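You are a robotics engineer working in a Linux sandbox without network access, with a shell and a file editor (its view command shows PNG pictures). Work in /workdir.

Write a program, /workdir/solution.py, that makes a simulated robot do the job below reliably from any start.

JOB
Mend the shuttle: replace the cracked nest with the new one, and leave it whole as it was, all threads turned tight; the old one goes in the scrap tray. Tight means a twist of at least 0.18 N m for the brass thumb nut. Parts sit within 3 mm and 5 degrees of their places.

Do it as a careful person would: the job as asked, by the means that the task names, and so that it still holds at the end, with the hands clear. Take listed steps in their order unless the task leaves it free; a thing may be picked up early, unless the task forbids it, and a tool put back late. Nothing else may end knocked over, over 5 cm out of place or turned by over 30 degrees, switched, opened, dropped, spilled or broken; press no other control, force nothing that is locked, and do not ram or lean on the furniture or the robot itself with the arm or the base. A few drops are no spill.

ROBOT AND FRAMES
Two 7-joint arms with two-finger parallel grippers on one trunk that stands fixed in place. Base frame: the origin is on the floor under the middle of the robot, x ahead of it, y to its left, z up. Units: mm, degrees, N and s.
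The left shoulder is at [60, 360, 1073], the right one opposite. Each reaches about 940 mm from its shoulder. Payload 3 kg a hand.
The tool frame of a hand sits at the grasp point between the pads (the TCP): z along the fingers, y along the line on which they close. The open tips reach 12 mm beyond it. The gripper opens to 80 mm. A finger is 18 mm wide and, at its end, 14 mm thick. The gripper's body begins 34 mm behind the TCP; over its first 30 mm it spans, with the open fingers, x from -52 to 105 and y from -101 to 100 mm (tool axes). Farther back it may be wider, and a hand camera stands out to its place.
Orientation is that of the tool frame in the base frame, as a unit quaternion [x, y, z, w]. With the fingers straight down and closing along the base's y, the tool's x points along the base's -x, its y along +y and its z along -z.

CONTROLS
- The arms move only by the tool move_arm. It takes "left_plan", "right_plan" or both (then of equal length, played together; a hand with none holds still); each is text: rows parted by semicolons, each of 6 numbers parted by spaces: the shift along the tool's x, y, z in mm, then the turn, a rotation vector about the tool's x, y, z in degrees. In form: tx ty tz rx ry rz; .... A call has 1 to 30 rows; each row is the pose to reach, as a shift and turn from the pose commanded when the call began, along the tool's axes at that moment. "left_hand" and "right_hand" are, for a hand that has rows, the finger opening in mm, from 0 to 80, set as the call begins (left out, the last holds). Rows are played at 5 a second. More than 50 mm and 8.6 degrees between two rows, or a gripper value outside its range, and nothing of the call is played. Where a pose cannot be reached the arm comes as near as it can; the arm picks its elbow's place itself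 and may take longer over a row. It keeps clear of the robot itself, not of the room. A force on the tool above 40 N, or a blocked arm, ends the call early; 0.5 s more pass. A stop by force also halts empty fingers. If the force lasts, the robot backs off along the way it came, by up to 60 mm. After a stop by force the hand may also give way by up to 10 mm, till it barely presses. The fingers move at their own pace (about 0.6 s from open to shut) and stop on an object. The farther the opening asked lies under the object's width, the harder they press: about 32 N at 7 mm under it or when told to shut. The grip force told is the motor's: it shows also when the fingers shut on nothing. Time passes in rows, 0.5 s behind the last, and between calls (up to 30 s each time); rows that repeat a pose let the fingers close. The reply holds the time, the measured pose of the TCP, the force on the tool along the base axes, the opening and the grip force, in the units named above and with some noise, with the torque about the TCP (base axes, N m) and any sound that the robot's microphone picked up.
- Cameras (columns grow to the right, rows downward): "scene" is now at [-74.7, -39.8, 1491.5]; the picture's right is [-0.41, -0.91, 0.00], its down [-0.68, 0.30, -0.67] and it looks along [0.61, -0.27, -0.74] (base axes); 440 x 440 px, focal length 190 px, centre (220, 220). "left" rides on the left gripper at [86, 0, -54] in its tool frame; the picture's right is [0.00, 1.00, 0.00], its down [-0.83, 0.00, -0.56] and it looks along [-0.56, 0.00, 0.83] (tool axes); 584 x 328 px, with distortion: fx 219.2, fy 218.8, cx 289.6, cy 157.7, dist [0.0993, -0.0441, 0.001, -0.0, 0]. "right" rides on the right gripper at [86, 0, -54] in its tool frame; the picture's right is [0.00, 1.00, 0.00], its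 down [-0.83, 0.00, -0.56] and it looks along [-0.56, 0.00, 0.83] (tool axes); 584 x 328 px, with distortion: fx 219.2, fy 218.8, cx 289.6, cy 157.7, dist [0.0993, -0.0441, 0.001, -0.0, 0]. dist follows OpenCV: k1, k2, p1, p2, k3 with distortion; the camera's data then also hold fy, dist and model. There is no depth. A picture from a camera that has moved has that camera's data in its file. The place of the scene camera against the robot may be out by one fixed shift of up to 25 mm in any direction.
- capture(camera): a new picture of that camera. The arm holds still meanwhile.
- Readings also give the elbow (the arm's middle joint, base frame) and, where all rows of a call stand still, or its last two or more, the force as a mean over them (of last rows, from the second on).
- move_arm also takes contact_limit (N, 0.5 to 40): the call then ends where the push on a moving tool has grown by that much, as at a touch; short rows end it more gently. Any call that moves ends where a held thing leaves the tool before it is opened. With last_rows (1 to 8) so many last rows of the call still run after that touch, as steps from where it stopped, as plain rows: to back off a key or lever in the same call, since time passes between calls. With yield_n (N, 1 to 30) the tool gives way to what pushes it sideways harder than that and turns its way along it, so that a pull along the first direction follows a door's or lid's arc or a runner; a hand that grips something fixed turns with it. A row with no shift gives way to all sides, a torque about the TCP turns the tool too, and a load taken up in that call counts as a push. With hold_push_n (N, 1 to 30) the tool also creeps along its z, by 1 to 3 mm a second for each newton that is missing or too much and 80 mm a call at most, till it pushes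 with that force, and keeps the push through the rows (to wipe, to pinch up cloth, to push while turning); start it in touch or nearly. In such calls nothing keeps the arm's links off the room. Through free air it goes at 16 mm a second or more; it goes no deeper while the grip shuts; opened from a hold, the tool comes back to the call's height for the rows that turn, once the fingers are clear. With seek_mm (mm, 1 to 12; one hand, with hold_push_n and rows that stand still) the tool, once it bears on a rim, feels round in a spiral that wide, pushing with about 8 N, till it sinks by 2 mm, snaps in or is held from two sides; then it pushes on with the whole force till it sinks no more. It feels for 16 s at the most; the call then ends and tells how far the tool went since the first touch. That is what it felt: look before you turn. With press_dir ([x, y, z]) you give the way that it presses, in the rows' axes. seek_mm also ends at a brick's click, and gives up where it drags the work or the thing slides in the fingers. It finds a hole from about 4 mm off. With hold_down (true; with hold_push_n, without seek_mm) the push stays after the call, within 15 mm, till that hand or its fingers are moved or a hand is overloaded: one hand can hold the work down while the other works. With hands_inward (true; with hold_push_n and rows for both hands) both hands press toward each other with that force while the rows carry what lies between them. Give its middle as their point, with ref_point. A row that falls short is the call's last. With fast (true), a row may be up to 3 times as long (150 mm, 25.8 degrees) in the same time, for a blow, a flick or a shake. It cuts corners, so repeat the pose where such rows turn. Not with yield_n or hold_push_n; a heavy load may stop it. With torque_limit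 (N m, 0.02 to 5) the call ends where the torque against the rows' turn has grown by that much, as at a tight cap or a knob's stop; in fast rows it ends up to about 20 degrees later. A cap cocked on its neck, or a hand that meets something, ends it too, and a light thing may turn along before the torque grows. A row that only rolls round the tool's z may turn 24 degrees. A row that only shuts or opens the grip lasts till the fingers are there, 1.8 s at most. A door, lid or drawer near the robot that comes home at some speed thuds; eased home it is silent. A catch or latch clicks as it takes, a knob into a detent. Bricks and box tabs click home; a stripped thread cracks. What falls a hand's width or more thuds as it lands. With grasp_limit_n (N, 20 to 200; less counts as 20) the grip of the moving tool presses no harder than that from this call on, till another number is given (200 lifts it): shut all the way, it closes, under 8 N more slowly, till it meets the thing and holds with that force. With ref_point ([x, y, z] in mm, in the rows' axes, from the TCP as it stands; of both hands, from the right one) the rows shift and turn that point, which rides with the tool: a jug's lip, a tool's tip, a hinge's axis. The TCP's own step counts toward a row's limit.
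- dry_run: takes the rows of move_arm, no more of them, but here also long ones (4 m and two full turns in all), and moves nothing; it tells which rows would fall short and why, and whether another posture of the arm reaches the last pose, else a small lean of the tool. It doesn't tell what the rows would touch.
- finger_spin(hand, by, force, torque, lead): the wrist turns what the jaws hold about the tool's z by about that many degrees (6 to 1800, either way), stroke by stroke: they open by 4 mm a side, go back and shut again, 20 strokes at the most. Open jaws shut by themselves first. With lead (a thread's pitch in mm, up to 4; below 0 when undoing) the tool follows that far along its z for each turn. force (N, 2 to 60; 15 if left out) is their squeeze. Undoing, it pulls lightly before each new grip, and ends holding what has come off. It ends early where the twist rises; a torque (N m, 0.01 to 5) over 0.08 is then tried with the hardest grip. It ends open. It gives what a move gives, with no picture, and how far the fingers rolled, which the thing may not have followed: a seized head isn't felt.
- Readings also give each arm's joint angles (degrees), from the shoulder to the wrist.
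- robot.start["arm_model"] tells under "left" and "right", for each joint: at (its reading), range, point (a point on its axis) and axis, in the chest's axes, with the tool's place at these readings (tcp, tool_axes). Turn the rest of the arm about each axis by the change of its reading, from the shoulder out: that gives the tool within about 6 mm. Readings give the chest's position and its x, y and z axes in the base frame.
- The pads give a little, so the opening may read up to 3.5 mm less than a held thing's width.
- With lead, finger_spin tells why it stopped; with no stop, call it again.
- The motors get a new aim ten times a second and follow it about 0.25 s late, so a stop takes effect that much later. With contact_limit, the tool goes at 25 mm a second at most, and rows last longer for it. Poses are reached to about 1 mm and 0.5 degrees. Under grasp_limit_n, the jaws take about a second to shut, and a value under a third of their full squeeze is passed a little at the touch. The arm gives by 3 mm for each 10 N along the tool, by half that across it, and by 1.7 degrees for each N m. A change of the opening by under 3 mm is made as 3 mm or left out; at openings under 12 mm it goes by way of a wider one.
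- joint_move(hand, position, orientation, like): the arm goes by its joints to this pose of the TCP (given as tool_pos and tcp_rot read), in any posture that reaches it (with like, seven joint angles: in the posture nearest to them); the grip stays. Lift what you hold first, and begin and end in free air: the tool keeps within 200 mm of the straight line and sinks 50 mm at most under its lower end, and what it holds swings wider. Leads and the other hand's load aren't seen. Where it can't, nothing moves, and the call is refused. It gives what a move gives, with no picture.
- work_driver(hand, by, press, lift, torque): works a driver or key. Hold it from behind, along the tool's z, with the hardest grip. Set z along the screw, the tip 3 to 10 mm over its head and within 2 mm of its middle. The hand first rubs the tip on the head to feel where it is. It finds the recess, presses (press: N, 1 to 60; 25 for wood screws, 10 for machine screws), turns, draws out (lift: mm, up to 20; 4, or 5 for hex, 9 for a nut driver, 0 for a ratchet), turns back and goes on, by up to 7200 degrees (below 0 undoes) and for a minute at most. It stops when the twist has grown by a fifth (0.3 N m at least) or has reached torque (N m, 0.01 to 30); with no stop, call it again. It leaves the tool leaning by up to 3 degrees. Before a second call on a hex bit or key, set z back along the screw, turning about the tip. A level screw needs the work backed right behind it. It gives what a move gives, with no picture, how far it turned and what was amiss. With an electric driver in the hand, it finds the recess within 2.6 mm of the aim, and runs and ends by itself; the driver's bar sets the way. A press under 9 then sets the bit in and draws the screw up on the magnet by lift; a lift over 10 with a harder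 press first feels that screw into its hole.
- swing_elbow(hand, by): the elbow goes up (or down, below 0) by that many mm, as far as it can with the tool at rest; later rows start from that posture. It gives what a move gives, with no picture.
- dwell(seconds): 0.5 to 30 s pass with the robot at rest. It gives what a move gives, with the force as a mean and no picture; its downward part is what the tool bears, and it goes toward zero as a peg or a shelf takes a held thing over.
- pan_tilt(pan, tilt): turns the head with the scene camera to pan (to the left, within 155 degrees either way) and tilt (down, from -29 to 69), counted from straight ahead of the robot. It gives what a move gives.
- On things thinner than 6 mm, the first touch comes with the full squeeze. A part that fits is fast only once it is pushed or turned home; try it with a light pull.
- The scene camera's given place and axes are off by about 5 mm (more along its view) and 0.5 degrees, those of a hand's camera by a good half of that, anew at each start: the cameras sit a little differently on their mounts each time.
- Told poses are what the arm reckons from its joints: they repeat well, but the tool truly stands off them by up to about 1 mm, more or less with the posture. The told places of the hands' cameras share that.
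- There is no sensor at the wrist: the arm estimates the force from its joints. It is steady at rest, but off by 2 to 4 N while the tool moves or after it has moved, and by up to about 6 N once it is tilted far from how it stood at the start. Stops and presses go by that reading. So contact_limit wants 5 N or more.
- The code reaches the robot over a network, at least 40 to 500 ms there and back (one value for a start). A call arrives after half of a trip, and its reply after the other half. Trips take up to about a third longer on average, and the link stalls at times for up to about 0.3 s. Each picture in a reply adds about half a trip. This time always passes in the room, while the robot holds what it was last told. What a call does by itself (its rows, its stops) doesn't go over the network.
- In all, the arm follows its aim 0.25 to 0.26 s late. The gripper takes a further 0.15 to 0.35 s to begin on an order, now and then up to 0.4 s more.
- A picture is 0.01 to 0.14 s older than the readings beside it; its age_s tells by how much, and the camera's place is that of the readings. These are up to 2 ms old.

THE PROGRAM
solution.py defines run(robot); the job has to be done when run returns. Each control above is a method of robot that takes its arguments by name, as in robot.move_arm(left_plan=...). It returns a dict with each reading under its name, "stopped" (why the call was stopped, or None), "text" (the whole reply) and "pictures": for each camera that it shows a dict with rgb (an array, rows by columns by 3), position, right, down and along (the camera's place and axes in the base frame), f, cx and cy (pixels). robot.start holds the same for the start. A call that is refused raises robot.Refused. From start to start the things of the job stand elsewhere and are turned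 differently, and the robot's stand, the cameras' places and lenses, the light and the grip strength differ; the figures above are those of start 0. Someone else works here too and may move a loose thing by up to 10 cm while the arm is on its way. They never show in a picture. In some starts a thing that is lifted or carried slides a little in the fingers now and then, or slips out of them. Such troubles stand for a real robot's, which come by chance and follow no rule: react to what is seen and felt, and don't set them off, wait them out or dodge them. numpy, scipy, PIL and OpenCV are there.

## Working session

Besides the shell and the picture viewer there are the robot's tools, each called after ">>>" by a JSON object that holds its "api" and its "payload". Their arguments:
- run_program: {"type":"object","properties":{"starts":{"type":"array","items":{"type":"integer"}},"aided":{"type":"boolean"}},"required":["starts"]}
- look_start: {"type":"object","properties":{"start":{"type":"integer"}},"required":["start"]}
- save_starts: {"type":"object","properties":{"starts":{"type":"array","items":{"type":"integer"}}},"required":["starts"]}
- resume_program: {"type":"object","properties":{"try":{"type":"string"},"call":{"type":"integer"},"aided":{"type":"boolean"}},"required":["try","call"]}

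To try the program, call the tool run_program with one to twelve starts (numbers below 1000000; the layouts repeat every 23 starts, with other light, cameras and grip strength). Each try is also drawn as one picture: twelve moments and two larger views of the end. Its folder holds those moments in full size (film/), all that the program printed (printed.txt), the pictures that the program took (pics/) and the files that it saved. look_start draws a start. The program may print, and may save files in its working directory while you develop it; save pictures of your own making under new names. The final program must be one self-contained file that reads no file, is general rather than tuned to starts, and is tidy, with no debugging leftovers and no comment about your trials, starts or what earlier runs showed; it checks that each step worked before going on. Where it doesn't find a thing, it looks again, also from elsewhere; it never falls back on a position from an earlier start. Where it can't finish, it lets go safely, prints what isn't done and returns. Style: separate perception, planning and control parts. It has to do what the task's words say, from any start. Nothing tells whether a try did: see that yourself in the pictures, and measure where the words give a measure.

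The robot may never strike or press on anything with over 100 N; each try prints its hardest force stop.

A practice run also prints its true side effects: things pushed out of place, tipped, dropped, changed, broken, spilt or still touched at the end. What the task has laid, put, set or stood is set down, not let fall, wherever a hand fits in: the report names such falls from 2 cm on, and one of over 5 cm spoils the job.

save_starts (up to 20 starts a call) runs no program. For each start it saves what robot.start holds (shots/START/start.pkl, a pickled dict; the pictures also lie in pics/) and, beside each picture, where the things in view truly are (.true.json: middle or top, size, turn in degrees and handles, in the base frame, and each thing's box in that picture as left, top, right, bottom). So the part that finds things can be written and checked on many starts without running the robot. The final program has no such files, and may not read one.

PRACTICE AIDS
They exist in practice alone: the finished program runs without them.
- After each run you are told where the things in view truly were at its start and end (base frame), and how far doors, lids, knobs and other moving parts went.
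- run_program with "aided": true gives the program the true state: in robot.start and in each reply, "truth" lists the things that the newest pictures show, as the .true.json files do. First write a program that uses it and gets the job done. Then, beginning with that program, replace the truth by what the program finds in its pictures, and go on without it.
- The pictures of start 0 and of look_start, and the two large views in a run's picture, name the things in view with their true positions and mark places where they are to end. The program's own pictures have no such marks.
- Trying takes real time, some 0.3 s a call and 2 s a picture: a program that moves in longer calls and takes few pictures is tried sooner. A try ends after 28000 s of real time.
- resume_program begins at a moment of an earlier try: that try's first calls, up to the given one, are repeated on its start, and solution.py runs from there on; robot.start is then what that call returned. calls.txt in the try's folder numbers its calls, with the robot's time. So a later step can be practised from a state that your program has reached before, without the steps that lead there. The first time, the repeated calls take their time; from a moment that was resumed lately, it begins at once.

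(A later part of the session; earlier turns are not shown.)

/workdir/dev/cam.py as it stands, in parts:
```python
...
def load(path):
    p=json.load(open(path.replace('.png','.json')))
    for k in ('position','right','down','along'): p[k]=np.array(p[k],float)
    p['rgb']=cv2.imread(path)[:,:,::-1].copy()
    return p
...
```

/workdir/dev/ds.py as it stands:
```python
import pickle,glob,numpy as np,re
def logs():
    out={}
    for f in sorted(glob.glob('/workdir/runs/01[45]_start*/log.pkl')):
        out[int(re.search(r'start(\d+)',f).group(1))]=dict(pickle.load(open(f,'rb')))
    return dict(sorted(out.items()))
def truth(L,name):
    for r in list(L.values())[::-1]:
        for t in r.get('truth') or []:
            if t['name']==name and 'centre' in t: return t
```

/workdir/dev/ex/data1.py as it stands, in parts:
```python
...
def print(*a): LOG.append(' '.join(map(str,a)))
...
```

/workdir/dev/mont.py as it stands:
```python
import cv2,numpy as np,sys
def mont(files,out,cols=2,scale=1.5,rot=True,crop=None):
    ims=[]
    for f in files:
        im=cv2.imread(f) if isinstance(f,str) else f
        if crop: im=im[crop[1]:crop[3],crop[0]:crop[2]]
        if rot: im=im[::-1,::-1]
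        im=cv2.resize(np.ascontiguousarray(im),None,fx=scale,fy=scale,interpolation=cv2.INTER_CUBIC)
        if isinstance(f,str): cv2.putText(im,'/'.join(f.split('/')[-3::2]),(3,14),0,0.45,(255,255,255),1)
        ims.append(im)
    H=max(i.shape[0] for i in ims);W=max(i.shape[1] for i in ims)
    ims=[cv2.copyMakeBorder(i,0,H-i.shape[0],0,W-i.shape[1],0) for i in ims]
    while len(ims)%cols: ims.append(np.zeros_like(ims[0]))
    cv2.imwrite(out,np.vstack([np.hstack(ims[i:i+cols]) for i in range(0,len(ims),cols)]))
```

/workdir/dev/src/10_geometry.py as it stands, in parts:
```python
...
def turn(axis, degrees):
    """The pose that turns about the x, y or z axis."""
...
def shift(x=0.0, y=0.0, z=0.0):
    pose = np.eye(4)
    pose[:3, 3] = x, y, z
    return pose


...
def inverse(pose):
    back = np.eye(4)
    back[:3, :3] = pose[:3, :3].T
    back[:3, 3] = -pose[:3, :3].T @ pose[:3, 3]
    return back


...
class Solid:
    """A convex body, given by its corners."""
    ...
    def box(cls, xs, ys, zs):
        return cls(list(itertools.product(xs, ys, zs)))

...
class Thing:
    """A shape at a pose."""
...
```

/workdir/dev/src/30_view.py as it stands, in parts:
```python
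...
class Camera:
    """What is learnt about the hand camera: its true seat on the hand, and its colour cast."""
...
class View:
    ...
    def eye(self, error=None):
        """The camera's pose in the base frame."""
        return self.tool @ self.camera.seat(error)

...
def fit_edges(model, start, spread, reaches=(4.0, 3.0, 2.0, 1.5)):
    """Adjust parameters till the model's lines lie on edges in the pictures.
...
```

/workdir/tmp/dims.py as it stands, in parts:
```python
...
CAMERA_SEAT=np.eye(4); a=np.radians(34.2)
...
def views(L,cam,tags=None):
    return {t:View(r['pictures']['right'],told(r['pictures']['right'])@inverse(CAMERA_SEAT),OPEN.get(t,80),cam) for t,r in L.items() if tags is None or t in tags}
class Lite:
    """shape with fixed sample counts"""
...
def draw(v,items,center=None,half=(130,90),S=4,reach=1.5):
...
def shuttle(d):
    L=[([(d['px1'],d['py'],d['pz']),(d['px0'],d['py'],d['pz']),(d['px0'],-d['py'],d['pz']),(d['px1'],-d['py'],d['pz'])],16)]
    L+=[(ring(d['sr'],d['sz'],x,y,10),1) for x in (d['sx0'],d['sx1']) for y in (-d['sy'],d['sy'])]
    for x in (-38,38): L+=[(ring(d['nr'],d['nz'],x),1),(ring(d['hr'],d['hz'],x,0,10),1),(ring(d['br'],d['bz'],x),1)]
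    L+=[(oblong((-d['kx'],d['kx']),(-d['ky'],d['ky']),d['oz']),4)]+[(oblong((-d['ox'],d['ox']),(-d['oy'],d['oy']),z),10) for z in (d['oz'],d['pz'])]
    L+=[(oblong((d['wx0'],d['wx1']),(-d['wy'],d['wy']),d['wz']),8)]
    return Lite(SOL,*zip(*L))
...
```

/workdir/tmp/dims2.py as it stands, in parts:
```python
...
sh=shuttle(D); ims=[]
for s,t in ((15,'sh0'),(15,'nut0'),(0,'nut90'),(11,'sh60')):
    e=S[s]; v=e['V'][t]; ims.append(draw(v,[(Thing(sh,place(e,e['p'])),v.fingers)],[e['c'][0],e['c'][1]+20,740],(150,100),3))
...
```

View /workdir/tmp/m1.png

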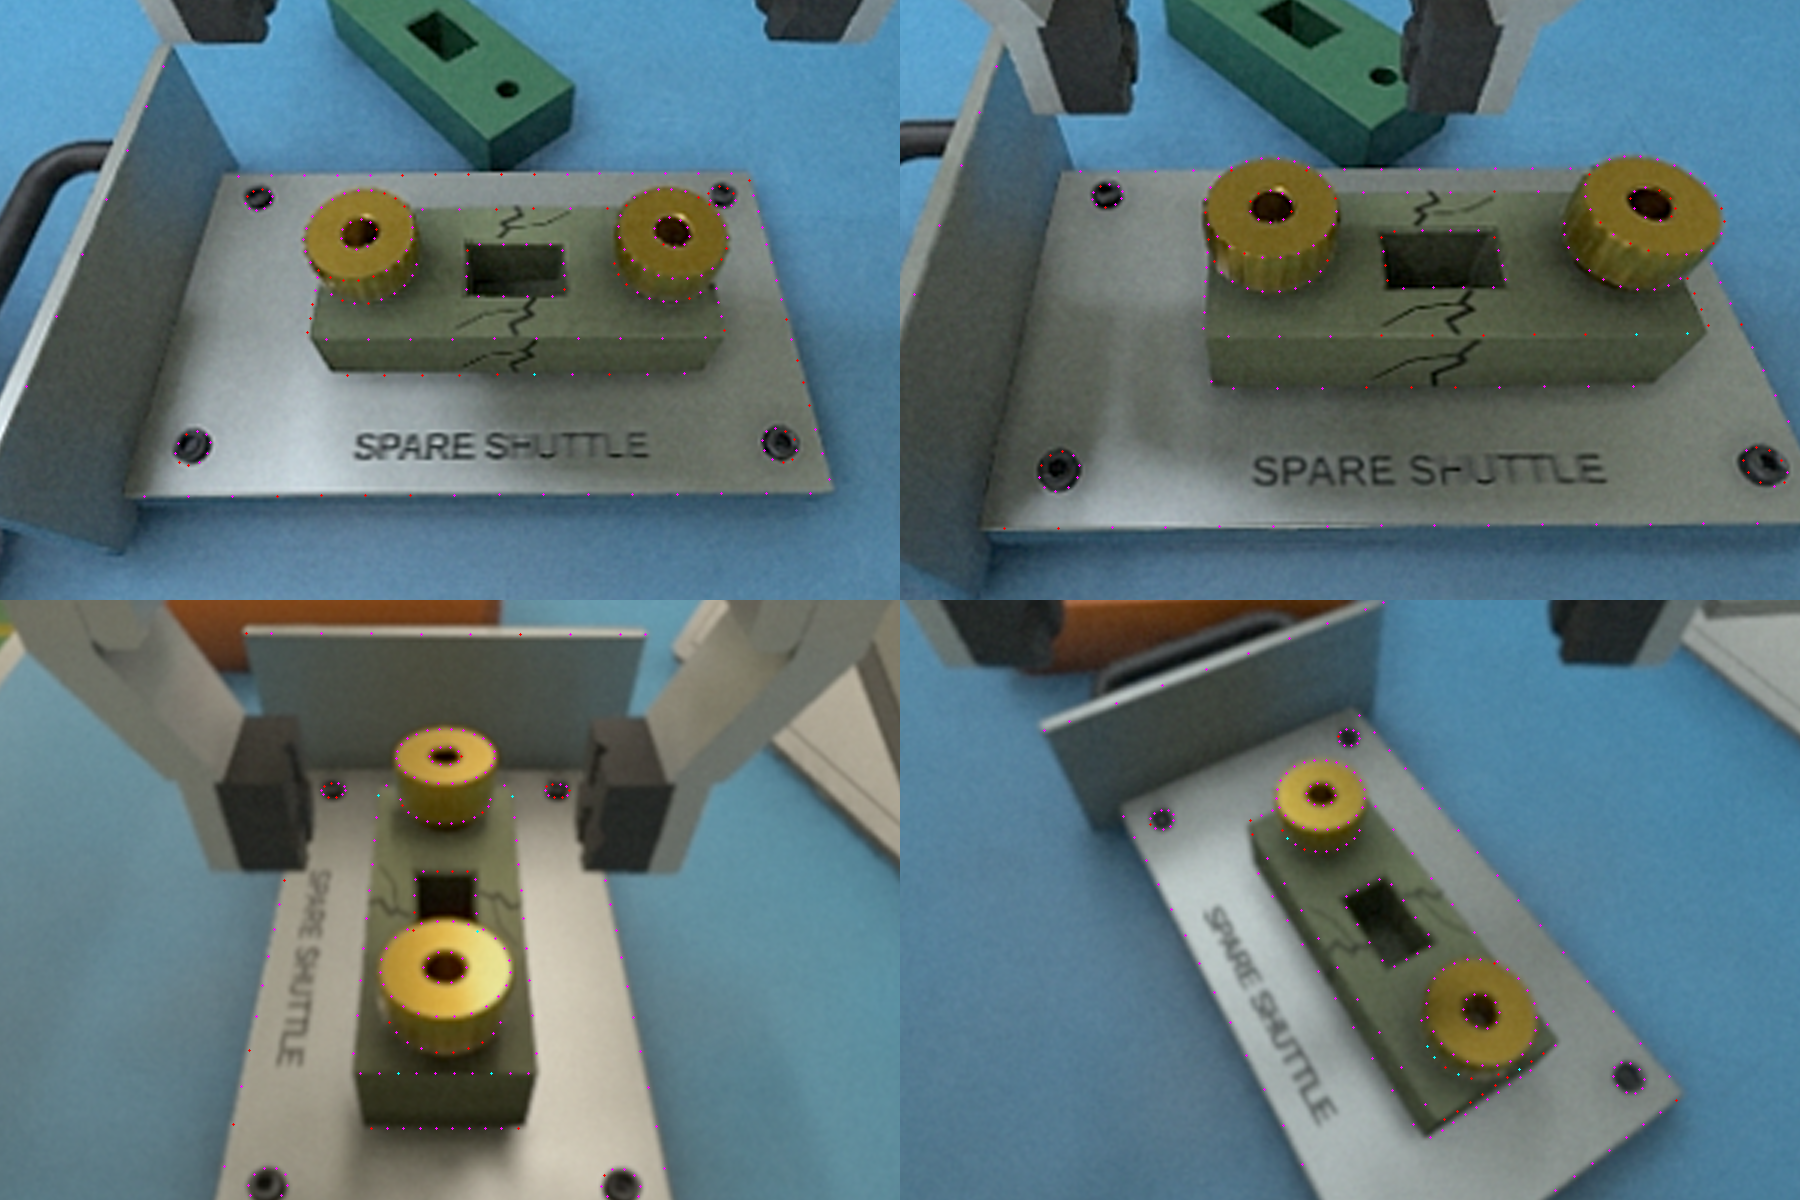

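```bash
cd /workdir; cat > tmp/dims3.py <<'EOF'
exec(open('tmp/dims.py').read().split("if __name__")[0])
np.set_printoptions(precision=2,suppress=True,linewidth=220)
LL=logs(); D,P=pickle.load(open('tmp/dims.pkl','rb'))
D.update(px0=-80,py=52,sx0=-68,sx1=84,sy=40,wx0=100,wx1=100.01,wy=63,wz=58,kx=13,ky=8)
free='px0 py sz sr nr nz hr hz br bz kx ky ox oy oz wy wz'.split()
F=dict(tz=12,by=8.7,oy=13.4,iy=7.3,pz=-6.3,fx=8.8,bz=-6.3); ff=['tz','by','oy','iy','pz','bz']
def finger(f):
    L=[([(f['fx'],1.5,f['tz']),(f['fx'],12.5,f['tz'])],8),([(f['fx'],f['by'],-5),(f['fx'],f['by'],11)],8),([(f['fx'],f['oy'],-5),(f['fx'],f['oy'],11)],6),
       ([(7.5,f['iy'],f['pz']),(-7.5,f['iy'],f['pz'])],8),([(-f['fx'],1,f['bz']),(-f['fx'],6.5,f['bz'])],5)]
    return Lite([Solid.box((0,1),(0,1),(100,101))],*zip(*L))
MIR=np.diag([1,-1,1,1.])
def fing(v,sh): return [Thing(sh,v.tool@m@shift(y=v.opening/2)) for m in (np.eye(4),MIR)]
S={}
for s,L in LL.items():
    cam=Camera(); S[s]=dict(cam=cam,V=views(L,cam,('s1','s2','s3','sh0','sh-60','sh60','sh90','nut90','nut0','new','shut')),c=truth(L,'cracked nest')['centre'],p=P[s])
def place(e,p): return shift(e['c'][0]+p[6],e['c'][1]+p[7],720+p[8])@turn('z',90+p[9])
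def refit(e,sh,fs=None):
    def model(p):
        th=Thing(sh,place(e,p)); out=[(v,v.eye(p[:6]),th,v.fingers) for v in e['V'].values()]
        if fs: out+=[(v,v.eye(p[:6]),f,[]) for v in e['V'].values() for f in fing(v,fs)]
        return out
    e['p'],sc=fit_edges(model,e['p'],[3,3,4,.3,.3,.3,1,1,1,.3],(3,2,1.5)); e['cam'].error=e['p'][:6]; return sc
for it in range(5):
    sh=shuttle(D)
    for s,e in S.items():
        sc=refit(e,sh,finger(F) if it>0 else None)
        if it in(0,4): print(s,e['p'],round(sc,2))
    # keep the mean bench height at its true value
    dz=np.mean([e['p'][8] for e in S.values()])
    for e in S.values():
        e['p'][8]-=dz; e['p'][:3]+=CAMERA_SEAT[:3,:3].T@[0,0,dz]; e['cam'].error=e['p'][:6]
    def model(q):
        sh=shuttle({**D,**dict(zip(free,q))})
        return [(v,v.eye(),Thing(sh,place(e,e['p'])),v.fingers) for e in S.values() for t,v in e['V'].items() if t in ('sh0','sh-60','sh60','sh90','nut90','nut0')]
    q,sc=fit_edges(model,[D[n] for n in free],[2]*len(free),(2,1.5)); D.update(zip(free,q))
    def model(q):
        fs=finger({**F,**dict(zip(ff,q))})
        return [(v,v.eye(),f,[]) for e in S.values() for t,v in e['V'].items() for f in fing(v,fs)]
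    q,sc2=fit_edges(model,[F[n] for n in ff],[2]*len(ff),(4,3,2,1.5)); F.update(zip(ff,q))
    print(round(dz,2),{k:round(float(v),2) for k,v in F.items()},round(sc2,2))
print({k:round(float(v),1) for k,v in D.items()},sc)
print('mean err',np.mean([e['p'] for e in S.values()],0))
pickle.dump((D,F,{s:e['p'] for s,e in S.items()}),open('tmp/dims3.pkl','wb'))
fs=finger(F)
for s,e in S.items():
    V=[e['V'][t] for t in ('s1','s2','s3')]
    def model(p): return [(v,v.eye(np.r_[p[:3],0,0,p[3]]),f,[]) for v in V for f in fing(v,fs)]
    p,sc=max((fit_edges(model,[x,y,0,0],[3,3,4,.3],(5,3,2)) for x in (-2.5,0,2.5) for y in (-2.5,0,2.5)),key=lambda r:r[1])
    v=V[0]; X=v.tool@[0,0,20,1]; 
    print(s,p,round(sc,2),'tcp+20 seen off by',(inverse(v.tool)@v.eye(np.r_[p[:3],0,0,p[3]])@inverse(v.eye())@X)[:3]-[0,0,20])
from mont import mont
mont([draw(S[s]['V'][t],[(f,[]) for f in fing(S[s]['V'][t],fs)],(S[s]['V'][t].tool@[0,0,0,1])[:3],(140,45),4) for s,t in ((15,'s1'),(0,'shut'),(6,'nut0'),(11,'sh60'))],'tmp/m1.png',scale=.8,rot=False)
EOF
time python3 tmp/dims3.py
```

```text
0 [ 0.41 -2.42 -4.31 -0.37 -0.13 -0.16 -0.8   0.46 -1.59  0.04] 0.78
1 [-1.29  0.33  0.19 -0.37  0.47 -0.05  0.58  0.01 -1.34  0.08] 0.79
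3 [ 0.64 -1.05 -5.54 -0.42 -0.12  0.09 -0.01  1.01  2.35  0.06] 0.78
4 [-1.56  1.15  2.17  0.01 -0.14 -0.12 -0.89  0.42 -2.02 -0.  ] 0.77
6 [ 2.97  2.76 -2.04  0.17 -0.09  0.06 -0.43  0.52 -0.28  0.05] 0.81
9 [ 0.21  1.76 -1.5   0.04  0.28  0.24 -0.38 -0.03 -0.44  0.08] 0.78
10 [-0.39  1.47 -5.04 -0.09 -0.15  0.03 -0.84  0.44 -0.96  0.04] 0.81
11 [-1.39  2.46 -2.2  -0.28 -0.23  0.28  0.63  0.99 -0.8  -0.08] 0.79
12 [-0.08 -1.36 -1.58 -0.13 -0.    0.15  0.22 -0.24  0.66 -0.07] 0.79
15 [ 0.98  1.54 -5.24 -0.26 -0.04  0.09 -0.21  0.78  0.92  0.06] 0.8
17 [ 2.43  2.63  1.81 -0.1   0.16 -0.25 -0.26 -1.38  0.9   0.08] 0.79
19 [-1.86 -0.31 -0.65 -0.06 -0.11 -0.23 -0.49  1.94 -0.25  0.01] 0.78
-0.24 {'tz': 9.63, 'by': 9.55, 'oy': 14.46, 'iy': 6.76, 'pz': -7.35, 'fx': 8.8, 'bz': -5.57} 0.46
0.06 {'tz': 9.61, 'by': 9.54, 'oy': 14.42, 'iy': 6.91, 'pz': -7.17, 'fx': 8.8, 'bz': -5.37} 0.76
0.01 {'tz': 9.61, 'by': 9.52, 'oy': 14.39, 'iy': 7.02, 'pz': -7.03, 'fx': 8.8, 'bz': -5.35} 0.83
0.03 {'tz': 9.62, 'by': 9.5, 'oy': 14.37, 'iy': 7.02, 'pz': -6.98, 'fx': 8.8, 'bz': -5.33} 0.83
0 [ 0.08 -1.49 -5.06 -0.34 -0.05 -0.2  -0.74  0.38 -0.17  0.07] 0.81
1 [-1.56  0.99 -0.48 -0.33  0.53 -0.03  0.59 -0.13 -0.33  0.09] 0.84
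3 [-0.24 -2.09 -3.16 -0.38  0.06  0.14  0.13  0.85  0.07  0.11] 0.8
4 [-1.98  2.63  0.58  0.07 -0.04 -0.09 -0.8   0.33  0.22 -0.  ] 0.81
6 [ 2.69  2.86 -2.03  0.17 -0.02  0.02 -0.41  0.42 -0.03  0.1 ] 0.84
9 [-0.27  1.99 -1.59  0.04  0.38  0.25 -0.32 -0.16 -0.06  0.12] 0.82
10 [-0.75  1.86 -5.25 -0.09 -0.08  0.03 -0.78  0.34 -0.36  0.07] 0.85
11 [-1.72  2.83 -2.73 -0.31 -0.15  0.23  0.62  0.82  0.15  0.04] 0.81
12 [-0.62 -1.51 -0.79 -0.1   0.11  0.18  0.29 -0.39  0.11 -0.04] 0.83
15 [ 0.81  1.22 -4.25 -0.24  0.    0.09 -0.17  0.74  0.21  0.07] 0.84
17 [ 2.14  2.52  2.43 -0.08  0.23 -0.18 -0.18 -1.5   0.56  0.  ] 0.83
19 [-2.4  -0.34 -0.37 -0.08  0.02 -0.23 -0.42  1.86 -0.16  0.04] 0.82
0.02 {'tz': 9.63, 'by': 9.48, 'oy': 14.36, 'iy': 7.01, 'pz': -6.97, 'fx': 8.8, 'bz': -5.31} 0.83
{'px0': -79.4, 'px1': 99.0, 'py': 51.4, 'pz': 12.0, 'sx0': -68.0, 'sx1': 84.0, 'sy': 40.0, 'sz': 13.6, 'sr': 4.6, 'nr': 13.2, 'nz': 54.1, 'hr': 4.5, 'hz': 53.8, 'br': 12.9, 'bz': 42.1, 'kx': 12.9, 'ky': 8.0, 'ox': 51.7, 'oy': 19.9, 'oz': 35.5, 'wx0': 100.0, 'wx1': 100.0, 'wy': 62.9, 'wz': 58.1} 0.8261957998610071
mean err [-0.32  0.95 -1.88 -0.14  0.08  0.02 -0.18  0.3   0.    0.06]
0 [-1.05 -0.05 -3.39 -0.13] 0.53 tcp+20 seen off by [-1.67 -1.06  1.09]
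1 [-0.39  1.54 -0.75  0.15] 0.92 tcp+20 seen off by [ 0.13  0.07 -0.04]
3 [-0.16 -1.4  -3.41  0.14] 0.91 tcp+20 seen off by [ 0.09 -0.05 -0.01]
4 [-2.13  2.5   0.61 -0.12] 0.9 tcp+20 seen off by [ 0.   -0.05 -0.02]
6 [ 2.58  2.57 -1.95 -0.03] 0.86 tcp+20 seen off by [-0.03 -0.04 -0.03]
9 [ 0.57  1.9  -1.64  0.37] 0.87 tcp+20 seen off by [ 0.05  0.04 -0.07]
10 [-3.41  3.36 -0.93 -0.07] 0.53 tcp+20 seen off by [-3.54 -2.45  2.85]
11 [-2.75  3.06 -2.45 -0.42] 0.59 tcp+20 seen off by [ 0.1  -0.43  0.55]
12 [-0.46 -1.32 -0.85  0.18] 0.91 tcp+20 seen off by [ 0.01 -0.04 -0.01]
15 [-1.75  3.02 -0.2  -0.07] 0.54 tcp+20 seen off by [-3.43 -2.48  2.69]
17 [ 2.65  2.69  2.41 -0.07] 0.91 tcp+20 seen off by [-0.    0.03 -0.01]
19 [-2.4  -0.24 -0.49 -0.23] 0.9 tcp+20 seen off by [ 0.09 -0.04 -0.05]
real	0m19.620s
user	0m19.378s
sys	0m1.919s
```

View /workdir/tmp/m1.png

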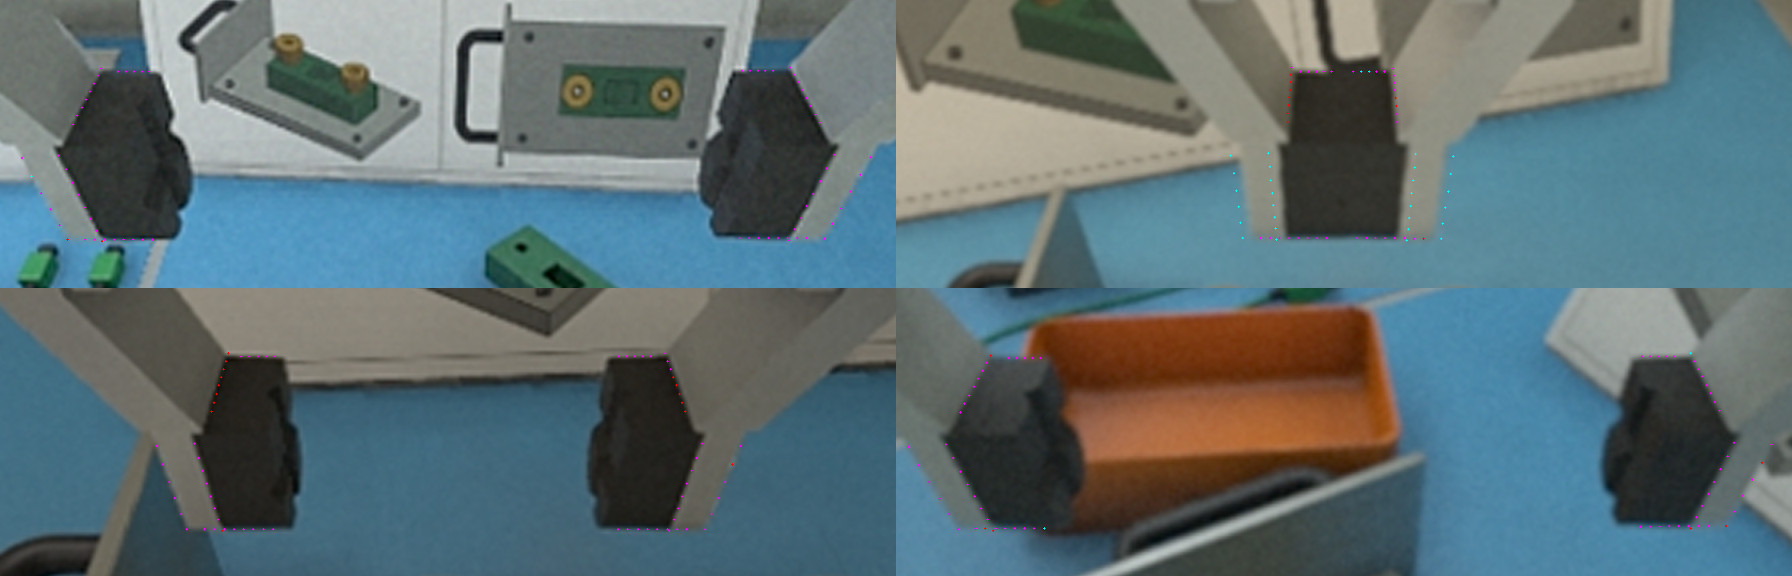

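```bash
cd /workdir; cat > tmp/dims4.py <<'EOF'
src=open('tmp/dims3.py').read()
src=src.replace("D,P=pickle.load(open('tmp/dims.pkl','rb'))","D,F0,P=pickle.load(open('tmp/dims3.pkl','rb'))").replace("D.update(px0=-80,py=52,sx0=-68,sx1=84,sy=40,wx0=100,wx1=100.01,wy=63,wz=58,kx=13,ky=8)","")
src=src.replace("ff=['tz','by','oy','iy','pz','bz']","F.update(F0); F.update(iy=8.5,pz=-5.5); ff=['tz','by','oy','iy','pz','bz','fx']").replace(",'shut')),c=",")),c=").replace("(0,'shut')","(0,'nut90')").replace("open('tmp/dims3.pkl','wb')","open('tmp/dims4.pkl','wb')")
src=src.replace("fit_edges(model,[x,y,0,0],[3,3,4,.3],(5,3,2)) for x in (-2.5,0,2.5) for y in (-2.5,0,2.5))","fit_edges(model,[x,y,z,0],[3,3,4,.3],(5,3,2)) for x in (-2.5,0,2.5) for y in (-2.5,0,2.5) for z in (-5,-1,3))").replace("if it in(0,4)","if it in(4,)")
exec(src)
EOF
time python3 tmp/dims4.py
```

```text
-0.06 {'tz': 9.29, 'by': 9.28, 'oy': 14.14, 'iy': 7.75, 'pz': -5.93, 'fx': 9.05, 'bz': -5.37} 0.53
-0.01 {'tz': 9.46, 'by': 9.32, 'oy': 14.18, 'iy': 7.93, 'pz': -5.9, 'fx': 8.9, 'bz': -5.28} 0.89
-0.0 {'tz': 9.48, 'by': 9.33, 'oy': 14.19, 'iy': 7.94, 'pz': -5.9, 'fx': 8.89, 'bz': -5.29} 0.9
-0.01 {'tz': 9.47, 'by': 9.34, 'oy': 14.2, 'iy': 7.93, 'pz': -5.91, 'fx': 8.89, 'bz': -5.29} 0.9
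0 [ 0.07 -1.34 -4.94 -0.31 -0.05 -0.19 -0.71  0.38 -0.16  0.05] 0.82
1 [-1.56  1.13 -0.35 -0.31  0.52 -0.03  0.64 -0.12 -0.36  0.06] 0.86
3 [-0.24 -1.96 -3.01 -0.37  0.07  0.14  0.16  0.87  0.04  0.09] 0.81
4 [-2.    2.76  0.73  0.1  -0.04 -0.09 -0.75  0.35  0.17 -0.04] 0.83
6 [ 2.71  2.97 -1.92  0.18 -0.03  0.03 -0.38  0.45 -0.06  0.07] 0.86
9 [-0.26  2.1  -1.45  0.06  0.38  0.26 -0.29 -0.14 -0.06  0.1 ] 0.84
10 [-0.77  1.97 -5.14 -0.07 -0.07  0.03 -0.75  0.37 -0.38  0.04] 0.87
11 [-1.75  2.96 -2.61 -0.29 -0.15  0.23  0.65  0.82  0.13  0.02] 0.83
12 [-0.66 -1.37 -0.64 -0.07  0.12  0.18  0.32 -0.37  0.07 -0.06] 0.84
15 [ 0.8   1.34 -4.14 -0.22  0.01  0.09 -0.15  0.75  0.21  0.06] 0.85
17 [ 2.13  2.64  2.59 -0.06  0.24 -0.18 -0.17 -1.47  0.47  0.02] 0.84
19 [-2.42 -0.21 -0.22 -0.06  0.02 -0.25 -0.38  1.85 -0.19  0.04] 0.83
-0.01 {'tz': 9.46, 'by': 9.34, 'oy': 14.2, 'iy': 7.94, 'pz': -5.92, 'fx': 8.9, 'bz': -5.29} 0.9
{'px0': -79.3, 'px1': 99.0, 'py': 51.3, 'pz': 12.0, 'sx0': -68.0, 'sx1': 84.0, 'sy': 40.0, 'sz': 13.6, 'sr': 4.6, 'nr': 13.2, 'nz': 54.1, 'hr': 4.5, 'hz': 53.8, 'br': 13.0, 'bz': 42.2, 'kx': 12.9, 'ky': 7.9, 'ox': 51.6, 'oy': 19.9, 'oz': 35.6, 'wx0': 100.0, 'wx1': 100.0, 'wy': 62.9, 'wz': 58.0} 0.8266710108542732
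mean err [-0.33  1.09 -1.77 -0.12  0.09  0.02 -0.15  0.31 -0.    0.04]
0 [-0.05 -0.73 -5.14 -0.21] 0.87 tcp+20 seen off by [ 0.02 -0.03 -0.02]
1 [-0.39  1.63 -0.61  0.15] 0.93 tcp+20 seen off by [ 0.13  0.08 -0.02]
3 [-0.17 -1.3  -3.26  0.14] 0.92 tcp+20 seen off by [ 0.08 -0.05  0.  ]
4 [-2.16  2.59  0.76 -0.14] 0.92 tcp+20 seen off by [-0.   -0.06 -0.01]
6 [ 2.62  2.66 -1.84 -0.01] 0.88 tcp+20 seen off by [-0.03 -0.02 -0.02]
9 [ 0.57  2.01 -1.49  0.39] 0.89 tcp+20 seen off by [ 0.02  0.04 -0.05]
10 [-0.98  2.11 -5.19 -0.01] 0.92 tcp+20 seen off by [ 0.01 -0.04 -0.01]
11 [-2.18  3.43 -2.84  0.09] 0.89 tcp+20 seen off by [ 0.14 -0.08 -0.02]
12 [-0.47 -1.23 -0.68  0.17] 0.91 tcp+20 seen off by [-0.   -0.04  0.02]
15 [ 0.78  1.74 -4.3   0.05] 0.93 tcp+20 seen off by [ 0.06 -0.02 -0.01]
17 [ 2.68  2.76  2.58 -0.05] 0.92 tcp+20 seen off by [-0.01  0.04  0.02]
19 [-2.43 -0.15 -0.32 -0.25] 0.9 tcp+20 seen off by [ 0.08 -0.05 -0.03]
real	0m22.409s
user	0m22.464s
sys	0m1.562s
```

```bash
cd /workdir; cat > tmp/dims5.py <<'EOF'
src=open('tmp/dims3.py').read().split("def refit")[0]
src=src.replace("D,P=pickle.load(open('tmp/dims.pkl','rb'))","D,F0,P=pickle.load(open('tmp/dims4.pkl','rb'))").replace("D.update(px0=-80,py=52,sx0=-68,sx1=84,sy=40,wx0=100,wx1=100.01,wy=63,wz=58,kx=13,ky=8)","").replace(",'shut')),c=",")),c=")
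exec(src)
import copy
sh=shuttle(D); R=[]
for s,e in S.items():
    def model(p):
        th=Thing(sh,place(e,p)); out=[]
        for v in e['V'].values():
            w=copy.copy(v); w.focal=v.focal*(1+p[10]/100); w.centre=v.centre+p[11:13]; out.append((w,v.eye(p[:6]),th,v.fingers))
        return out
    p,sc=fit_edges(model,np.r_[e['p'],0,0,0],[3,3,4,.3,.3,.3,1,1,3,.3,2,2,2],(2,1.5,1.5,1.5)); print(s,p,round(sc,2)); R.append(p)
print(np.mean(R,0)); print(np.std(R,0))
EOF
time python3 tmp/dims5.py
```

```text
0 [ 0.16 -2.2  -3.66 -0.46 -0.05 -0.18 -0.76  0.39 -1.49  0.04 -0.12  0.08  0.5 ] 0.81
1 [-1.52  0.02  1.04 -0.25  0.43 -0.04  0.61 -0.11 -2.18  0.07  0.07 -0.39 -0.36] 0.85
3 [ 0.5   0.13 -5.22 -0.08  0.01  0.06  0.06  0.9   4.01  0.08 -0.77  0.43 -1.15] 0.82
4 [-1.89  0.91  3.41  0.19 -0.22 -0.07 -0.83  0.36 -2.78 -0.06 -0.1  -0.73 -0.58] 0.82
6 [ 2.63  2.9  -1.5   0.25 -0.18  0.08 -0.38  0.44 -0.24  0.02 -0.15 -0.7  -0.27] 0.85
9 [-0.2   1.88 -0.77  0.13  0.19  0.27 -0.3  -0.12 -0.52  0.05 -0.17 -0.8  -0.27] 0.83
10 [-0.67  1.38 -4.1  -0.05 -0.12  0.03 -0.78  0.37 -1.27  0.04 -0.19 -0.15 -0.17] 0.86
11 [-1.76  2.57 -1.52 -0.31 -0.31  0.29  0.63  0.86 -0.78 -0.06 -0.18 -0.73  0.24] 0.82
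12 [-0.42 -0.96 -1.48  0.04  0.04  0.16  0.26 -0.37  1.16 -0.07 -0.14 -0.2  -0.63] 0.84
15 [ 0.6   1.88 -4.82 -0.05 -0.21  0.16 -0.16  0.68  1.21  0.01 -0.04 -1.08 -0.68] 0.84
17 [ 2.35  2.87  2.01  0.04  0.26 -0.26 -0.23 -1.48  1.11  0.07 -0.02  0.29 -0.49] 0.82
19 [-2.15 -0.11 -0.33 -0.16 -0.09 -0.25 -0.44  1.91 -0.08  0.03  0.   -0.29  0.46] 0.82
[-0.2   0.94 -1.41 -0.06 -0.02  0.02 -0.19  0.32 -0.15  0.02 -0.15 -0.36 -0.28]
[1.5  1.53 2.6  0.2  0.21 0.18 0.48 0.78 1.76 0.05 0.2  0.45 0.47]
real	0m5.663s
user	0m5.142s
sys	0m1.248s
```

```bash
cd /workdir; cat runs/0*/printed.txt | grep -v "^left_\|^right_" | grep -o "stopped in row.*\|sound.*\|heard.*\|sank.*\|pushed.*" | sed 's/row [0-9]*/row N/; s/\[[^]]*\]//g' | cut -c1-420 | sort | uniq -c | sort -rn | head -20; python3 - <<'EOF'
import pickle,numpy as np
d=pickle.load(open('shots/0/start.pkl','rb')); m=d['arm_model']['right']
for k,v in m.items(): print(k,np.array(v).round(3).tolist() if k!='x' else v)
print(d['arm_model'].keys())
EOF
grep -n "left the tool" -B3 -A3 runs/008_start0/printed.txt | cut -c1-330 | head -30
```

```text
     26 stopped in row N (right hand): the torque grew by the amount asked; the commanded pose is now the measured one
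     16 stopped in row N (right hand): the force on the tool changed by as much as was asked; the commanded pose now lies on the row's line, as far along as the tool got
      5 stopped in row N (right hand): the force on the tool changed by as much as was asked; the commanded pose now lies on the row's line, as far along as the tool got 
      2 stopped in row N (right hand): the arm was blocked (forearm on something outside); the commanded pose is now the measured one
      1 stopped in row N (right hand): the held thing left the tool; the commanded pose is now the measured one 
      1 stopped in row N (right hand): the held thing left the tool; the commanded pose is now the measured one
      1 stopped in row N (right hand): the arm was blocked; the commanded pose is now the measured one
at [-12.42, -25.31, 0.7, 145.12, 0.33, 60.17, -11.99]
range [[-164.0, 164.0], [-99.0, 99.0], [-164.0, 164.0], [6.0, 174.0], [-164.0, 164.0], [-33.0, 179.0], [-209.0, 119.0]]
point [[60.0, -360.0, 0.0], [60.0, -360.0, 0.0], [-71.9, -330.9, 285.7], [1.1, -346.0, 320.9], [367.3, -423.0, 201.6], [367.3, -423.0, 201.6], [453.4, -441.3, 94.6]]
axis [[0.0, 0.0, 1.0], [0.215, 0.977, 0.0], [-0.418, 0.092, 0.904], [0.204, 0.979, -0.005], [0.849, -0.18, -0.497], [0.207, 0.978, -0.0], [0.0, -0.0, -1.0]]Traceback (most recent call last):
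  File "<stdin>", line 3, in <module>
numpy._core._exceptions._UFuncOutputCastingError: Cannot cast ufunc 'multiply' output from dtype('float64') to dtype('bool') with casting rule 'same_kind'
```

```bash
cd /workdir && ls -la . dev dev/src dev/ex tmp | head -120 && cat dev/src/10_geometry.py
```

```text
.:
total 44
drwxr-xr-x  8 agent agent 4096 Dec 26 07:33 .
drwxr-xr-x 22 root  root  4096 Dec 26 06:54 ..
drwxr-xr-x  4 agent agent 4096 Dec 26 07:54 dev
drwxr-xr-x  2 agent agent 4096 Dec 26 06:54 pics
drwxr-xr-x 26 agent agent 4096 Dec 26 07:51 runs
drwxr-xr-x 22 agent agent 4096 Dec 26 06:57 shots
-rw-r--r--  1 agent agent 5104 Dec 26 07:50 solution.py
drwxr-xr-x  3 agent agent 4096 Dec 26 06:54 start0
-rw-r--r--  1 agent agent  633 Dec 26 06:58 tab.py
drwxr-xr-x  2 agent agent 4096 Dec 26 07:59 tmp

dev:
total 44
drwxr-xr-x 4 agent agent 4096 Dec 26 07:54 .
drwxr-xr-x 8 agent agent 4096 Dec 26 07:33 ..
-rw-r--r-- 1 agent agent 1173 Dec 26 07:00 cam.py
-rw-r--r-- 1 agent agent  405 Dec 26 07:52 ds.py
drwxr-xr-x 2 agent agent 4096 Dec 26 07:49 ex
-rw-r--r-- 1 agent agent  855 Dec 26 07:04 kin.py
-rw-r--r-- 1 agent agent 4423 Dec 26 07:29 lib0.py
-rw-r--r-- 1 agent agent  780 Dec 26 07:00 mont.py
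-rw-r--r-- 1 agent agent  967 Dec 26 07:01 ov.py
drwxr-xr-x 2 agent agent 4096 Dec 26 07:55 src

dev/ex:
total 16
drwxr-xr-x 2 agent agent 4096 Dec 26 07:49 .
drwxr-xr-x 4 agent agent 4096 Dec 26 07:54 ..
-rw-r--r-- 1 agent agent 5104 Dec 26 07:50 data1.py

dev/src:
total 24
drwxr-xr-x 2 agent agent 4096 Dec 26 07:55 .
drwxr-xr-x 4 agent agent 4096 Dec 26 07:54 ..
-rw-r--r-- 1 agent agent 4559 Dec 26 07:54 10_geometry.py
-rw-r--r-- 1 agent agent 7862 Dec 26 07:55 30_view.py

tmp:
total 9244
drwxr-xr-x 2 agent agent    4096 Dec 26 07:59 .
drwxr-xr-x 8 agent agent    4096 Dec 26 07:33 ..
-rw-r--r-- 1 agent agent 1378452 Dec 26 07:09 a.png
-rw-r--r-- 1 agent agent 3077165 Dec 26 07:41 b.png
-rw-r--r-- 1 agent agent    1498 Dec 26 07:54 col.py
-rw-r--r-- 1 agent agent    2014 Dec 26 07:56 dims.pkl
-rw-r--r-- 1 agent agent    4069 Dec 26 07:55 dims.py
-rw-r--r-- 1 agent agent    1570 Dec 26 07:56 dims2.py
-rw-r--r-- 1 agent agent    2135 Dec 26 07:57 dims3.pkl
-rw-r--r-- 1 agent agent    3421 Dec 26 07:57 dims3.py
-rw-r--r-- 1 agent agent    2145 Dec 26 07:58 dims4.pkl
-rw-r--r-- 1 agent agent     787 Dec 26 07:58 dims4.py
-rw-r--r-- 1 agent agent     773 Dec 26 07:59 dims5.py
-rw-r--r-- 1 agent agent 2229275 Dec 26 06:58 m0.png
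-rw-r--r-- 1 agent agent 1027041 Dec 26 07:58 m1.png
-rw-r--r-- 1 agent agent  590285 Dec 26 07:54 m2.png
-rw-r--r-- 1 agent agent     802 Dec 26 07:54 pick.py
-rw-r--r-- 1 agent agent 1098845 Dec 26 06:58 s0.png
import itertools

import cv2
import numpy as np
from scipy import ndimage
from scipy.spatial import ConvexHull
from scipy.spatial.transform import Rotation


# =============================================================================
# Geometry (mm and degrees; poses of things are 4 x 4 matrices)
# =============================================================================

def turn(axis, degrees):
    """The pose that turns about the x, y or z axis."""
    i, j = {'x': (1, 2), 'y': (2, 0), 'z': (0, 1)}[axis]
    c, s = np.cos(np.radians(degrees)), np.sin(np.radians(degrees))
    pose = np.eye(4)
    pose[[i, i, j, j], [i, j, i, j]] = c, -s, s, c
    return pose


def shift(x=0.0, y=0.0, z=0.0):
    pose = np.eye(4)
    pose[:3, 3] = x, y, z
    return pose


def nudge(change):
    """The pose of a shift (first three numbers) and a rotation vector (last three)."""
    pose = shift(*change[:3])
    pose[:3, :3] = cv2.Rodrigues(np.radians(np.asarray(change[3:6], float)))[0]
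    return pose


def inverse(pose):
    back = np.eye(4)
    back[:3, :3] = pose[:3, :3].T
    back[:3, 3] = -pose[:3, :3].T @ pose[:3, 3]
    return back


def carry(pose, points):
    return np.asarray(points, float) @ pose[:3, :3].T + pose[:3, 3]


def heading(vector):
    return np.degrees(np.arctan2(vector[1], vector[0]))


def tilt_of(pose):
    """The angle between a thing's own z axis and the vertical."""
    return np.degrees(np.arccos(np.clip(pose[2, 2], -1, 1)))


def ring(radius, z, x=0.0, y=0.0, count=24):
    a = np.linspace(0, 2 * np.pi, count + 1)
    return np.c_[x + radius * np.cos(a), y + radius * np.sin(a), np.full(count + 1, float(z))]


def oblong(xs, ys, z):
    return np.array([(xs[i], ys[j], z) for i, j in ((0, 0), (1, 0), (1, 1), (0, 1), (0, 0))], float)


class Solid:
    """A convex body, given by its corners."""

    def __init__(self, corners):
        self.corners = np.asarray(corners, float)
        self.planes = np.unique(ConvexHull(self.corners).equations.round(5), axis=0)

    @classmethod
    def box(cls, xs, ys, zs):
        return cls(list(itertools.product(xs, ys, zs)))

    @classmethod
    def drum(cls, radius, zs, x=0.0, y=0.0):
        return cls(np.vstack([ring(radius, z, x, y, 16)[:-1] for z in zs]))

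    def gap(self, points):
        """Distance of the points from the body (a lower bound; below zero inside)."""
        return (points @ self.planes[:, :3].T + self.planes[:, 3]).max(-1)

    def hides(self, eye, points, skin=0.5):
        """Whether the body, less a thin skin, lies between the eye and each point."""
        near = self.planes[:, :3] @ eye + self.planes[:, 3] + skin
        slope = (points - eye) @ self.planes[:, :3].T
        cross = -near / np.where(np.abs(slope) < 1e-9, 1e-9, slope)
        enter = np.where(slope < -1e-9, cross, 0.0).max(1)
        leave = np.where(slope > -1e-9, cross, 1.0).min(1)
        return enter < np.minimum(leave, 1.0)


class Shape:
    """Convex bodies, and the lines on them that show as edges in a picture."""

    def __init__(self, solids, lines=(), spacing=4.0):
        self.solids = list(solids)
        self.corners = np.vstack([solid.corners for solid in self.solids])
        points, tangents = [np.zeros((0, 3))], [np.zeros((0, 3))]
        for line in lines:
            for a, b in zip(line[:-1], line[1:]):
                a, b = np.asarray(a, float), np.asarray(b, float)
                length = np.linalg.norm(b - a)
                count = max(1, int(length / spacing))
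                points.append(a + np.outer((np.arange(count) + 0.5) / count, b - a))
                tangents.append(np.tile((b - a) / length, (count, 1)))
        self.points, self.tangents = np.vstack(points), np.vstack(tangents)


class Thing:
    """A shape at a pose."""

    def __init__(self, shape, pose):
        self.shape, self.pose = shape, pose

    @property
    def at(self):
        return self.pose[:3, 3]

    def moved(self, pose):
        return Thing(self.shape, pose @ self.pose)

    def gap(self, points):
        local = carry(inverse(self.pose), points)
        return np.min([solid.gap(local) for solid in self.shape.solids], axis=0)

    def hides(self, eye, points):
        back = inverse(self.pose)
        eye, points = carry(back, eye), carry(back, points)
        return np.any([solid.hides(eye, points) for solid in self.shape.solids], axis=0)

    def lowest(self):
        return carry(self.pose, self.shape.corners)[:, 2].min()

    def highest(self):
        return carry(self.pose, self.shape.corners)[:, 2].max()
```

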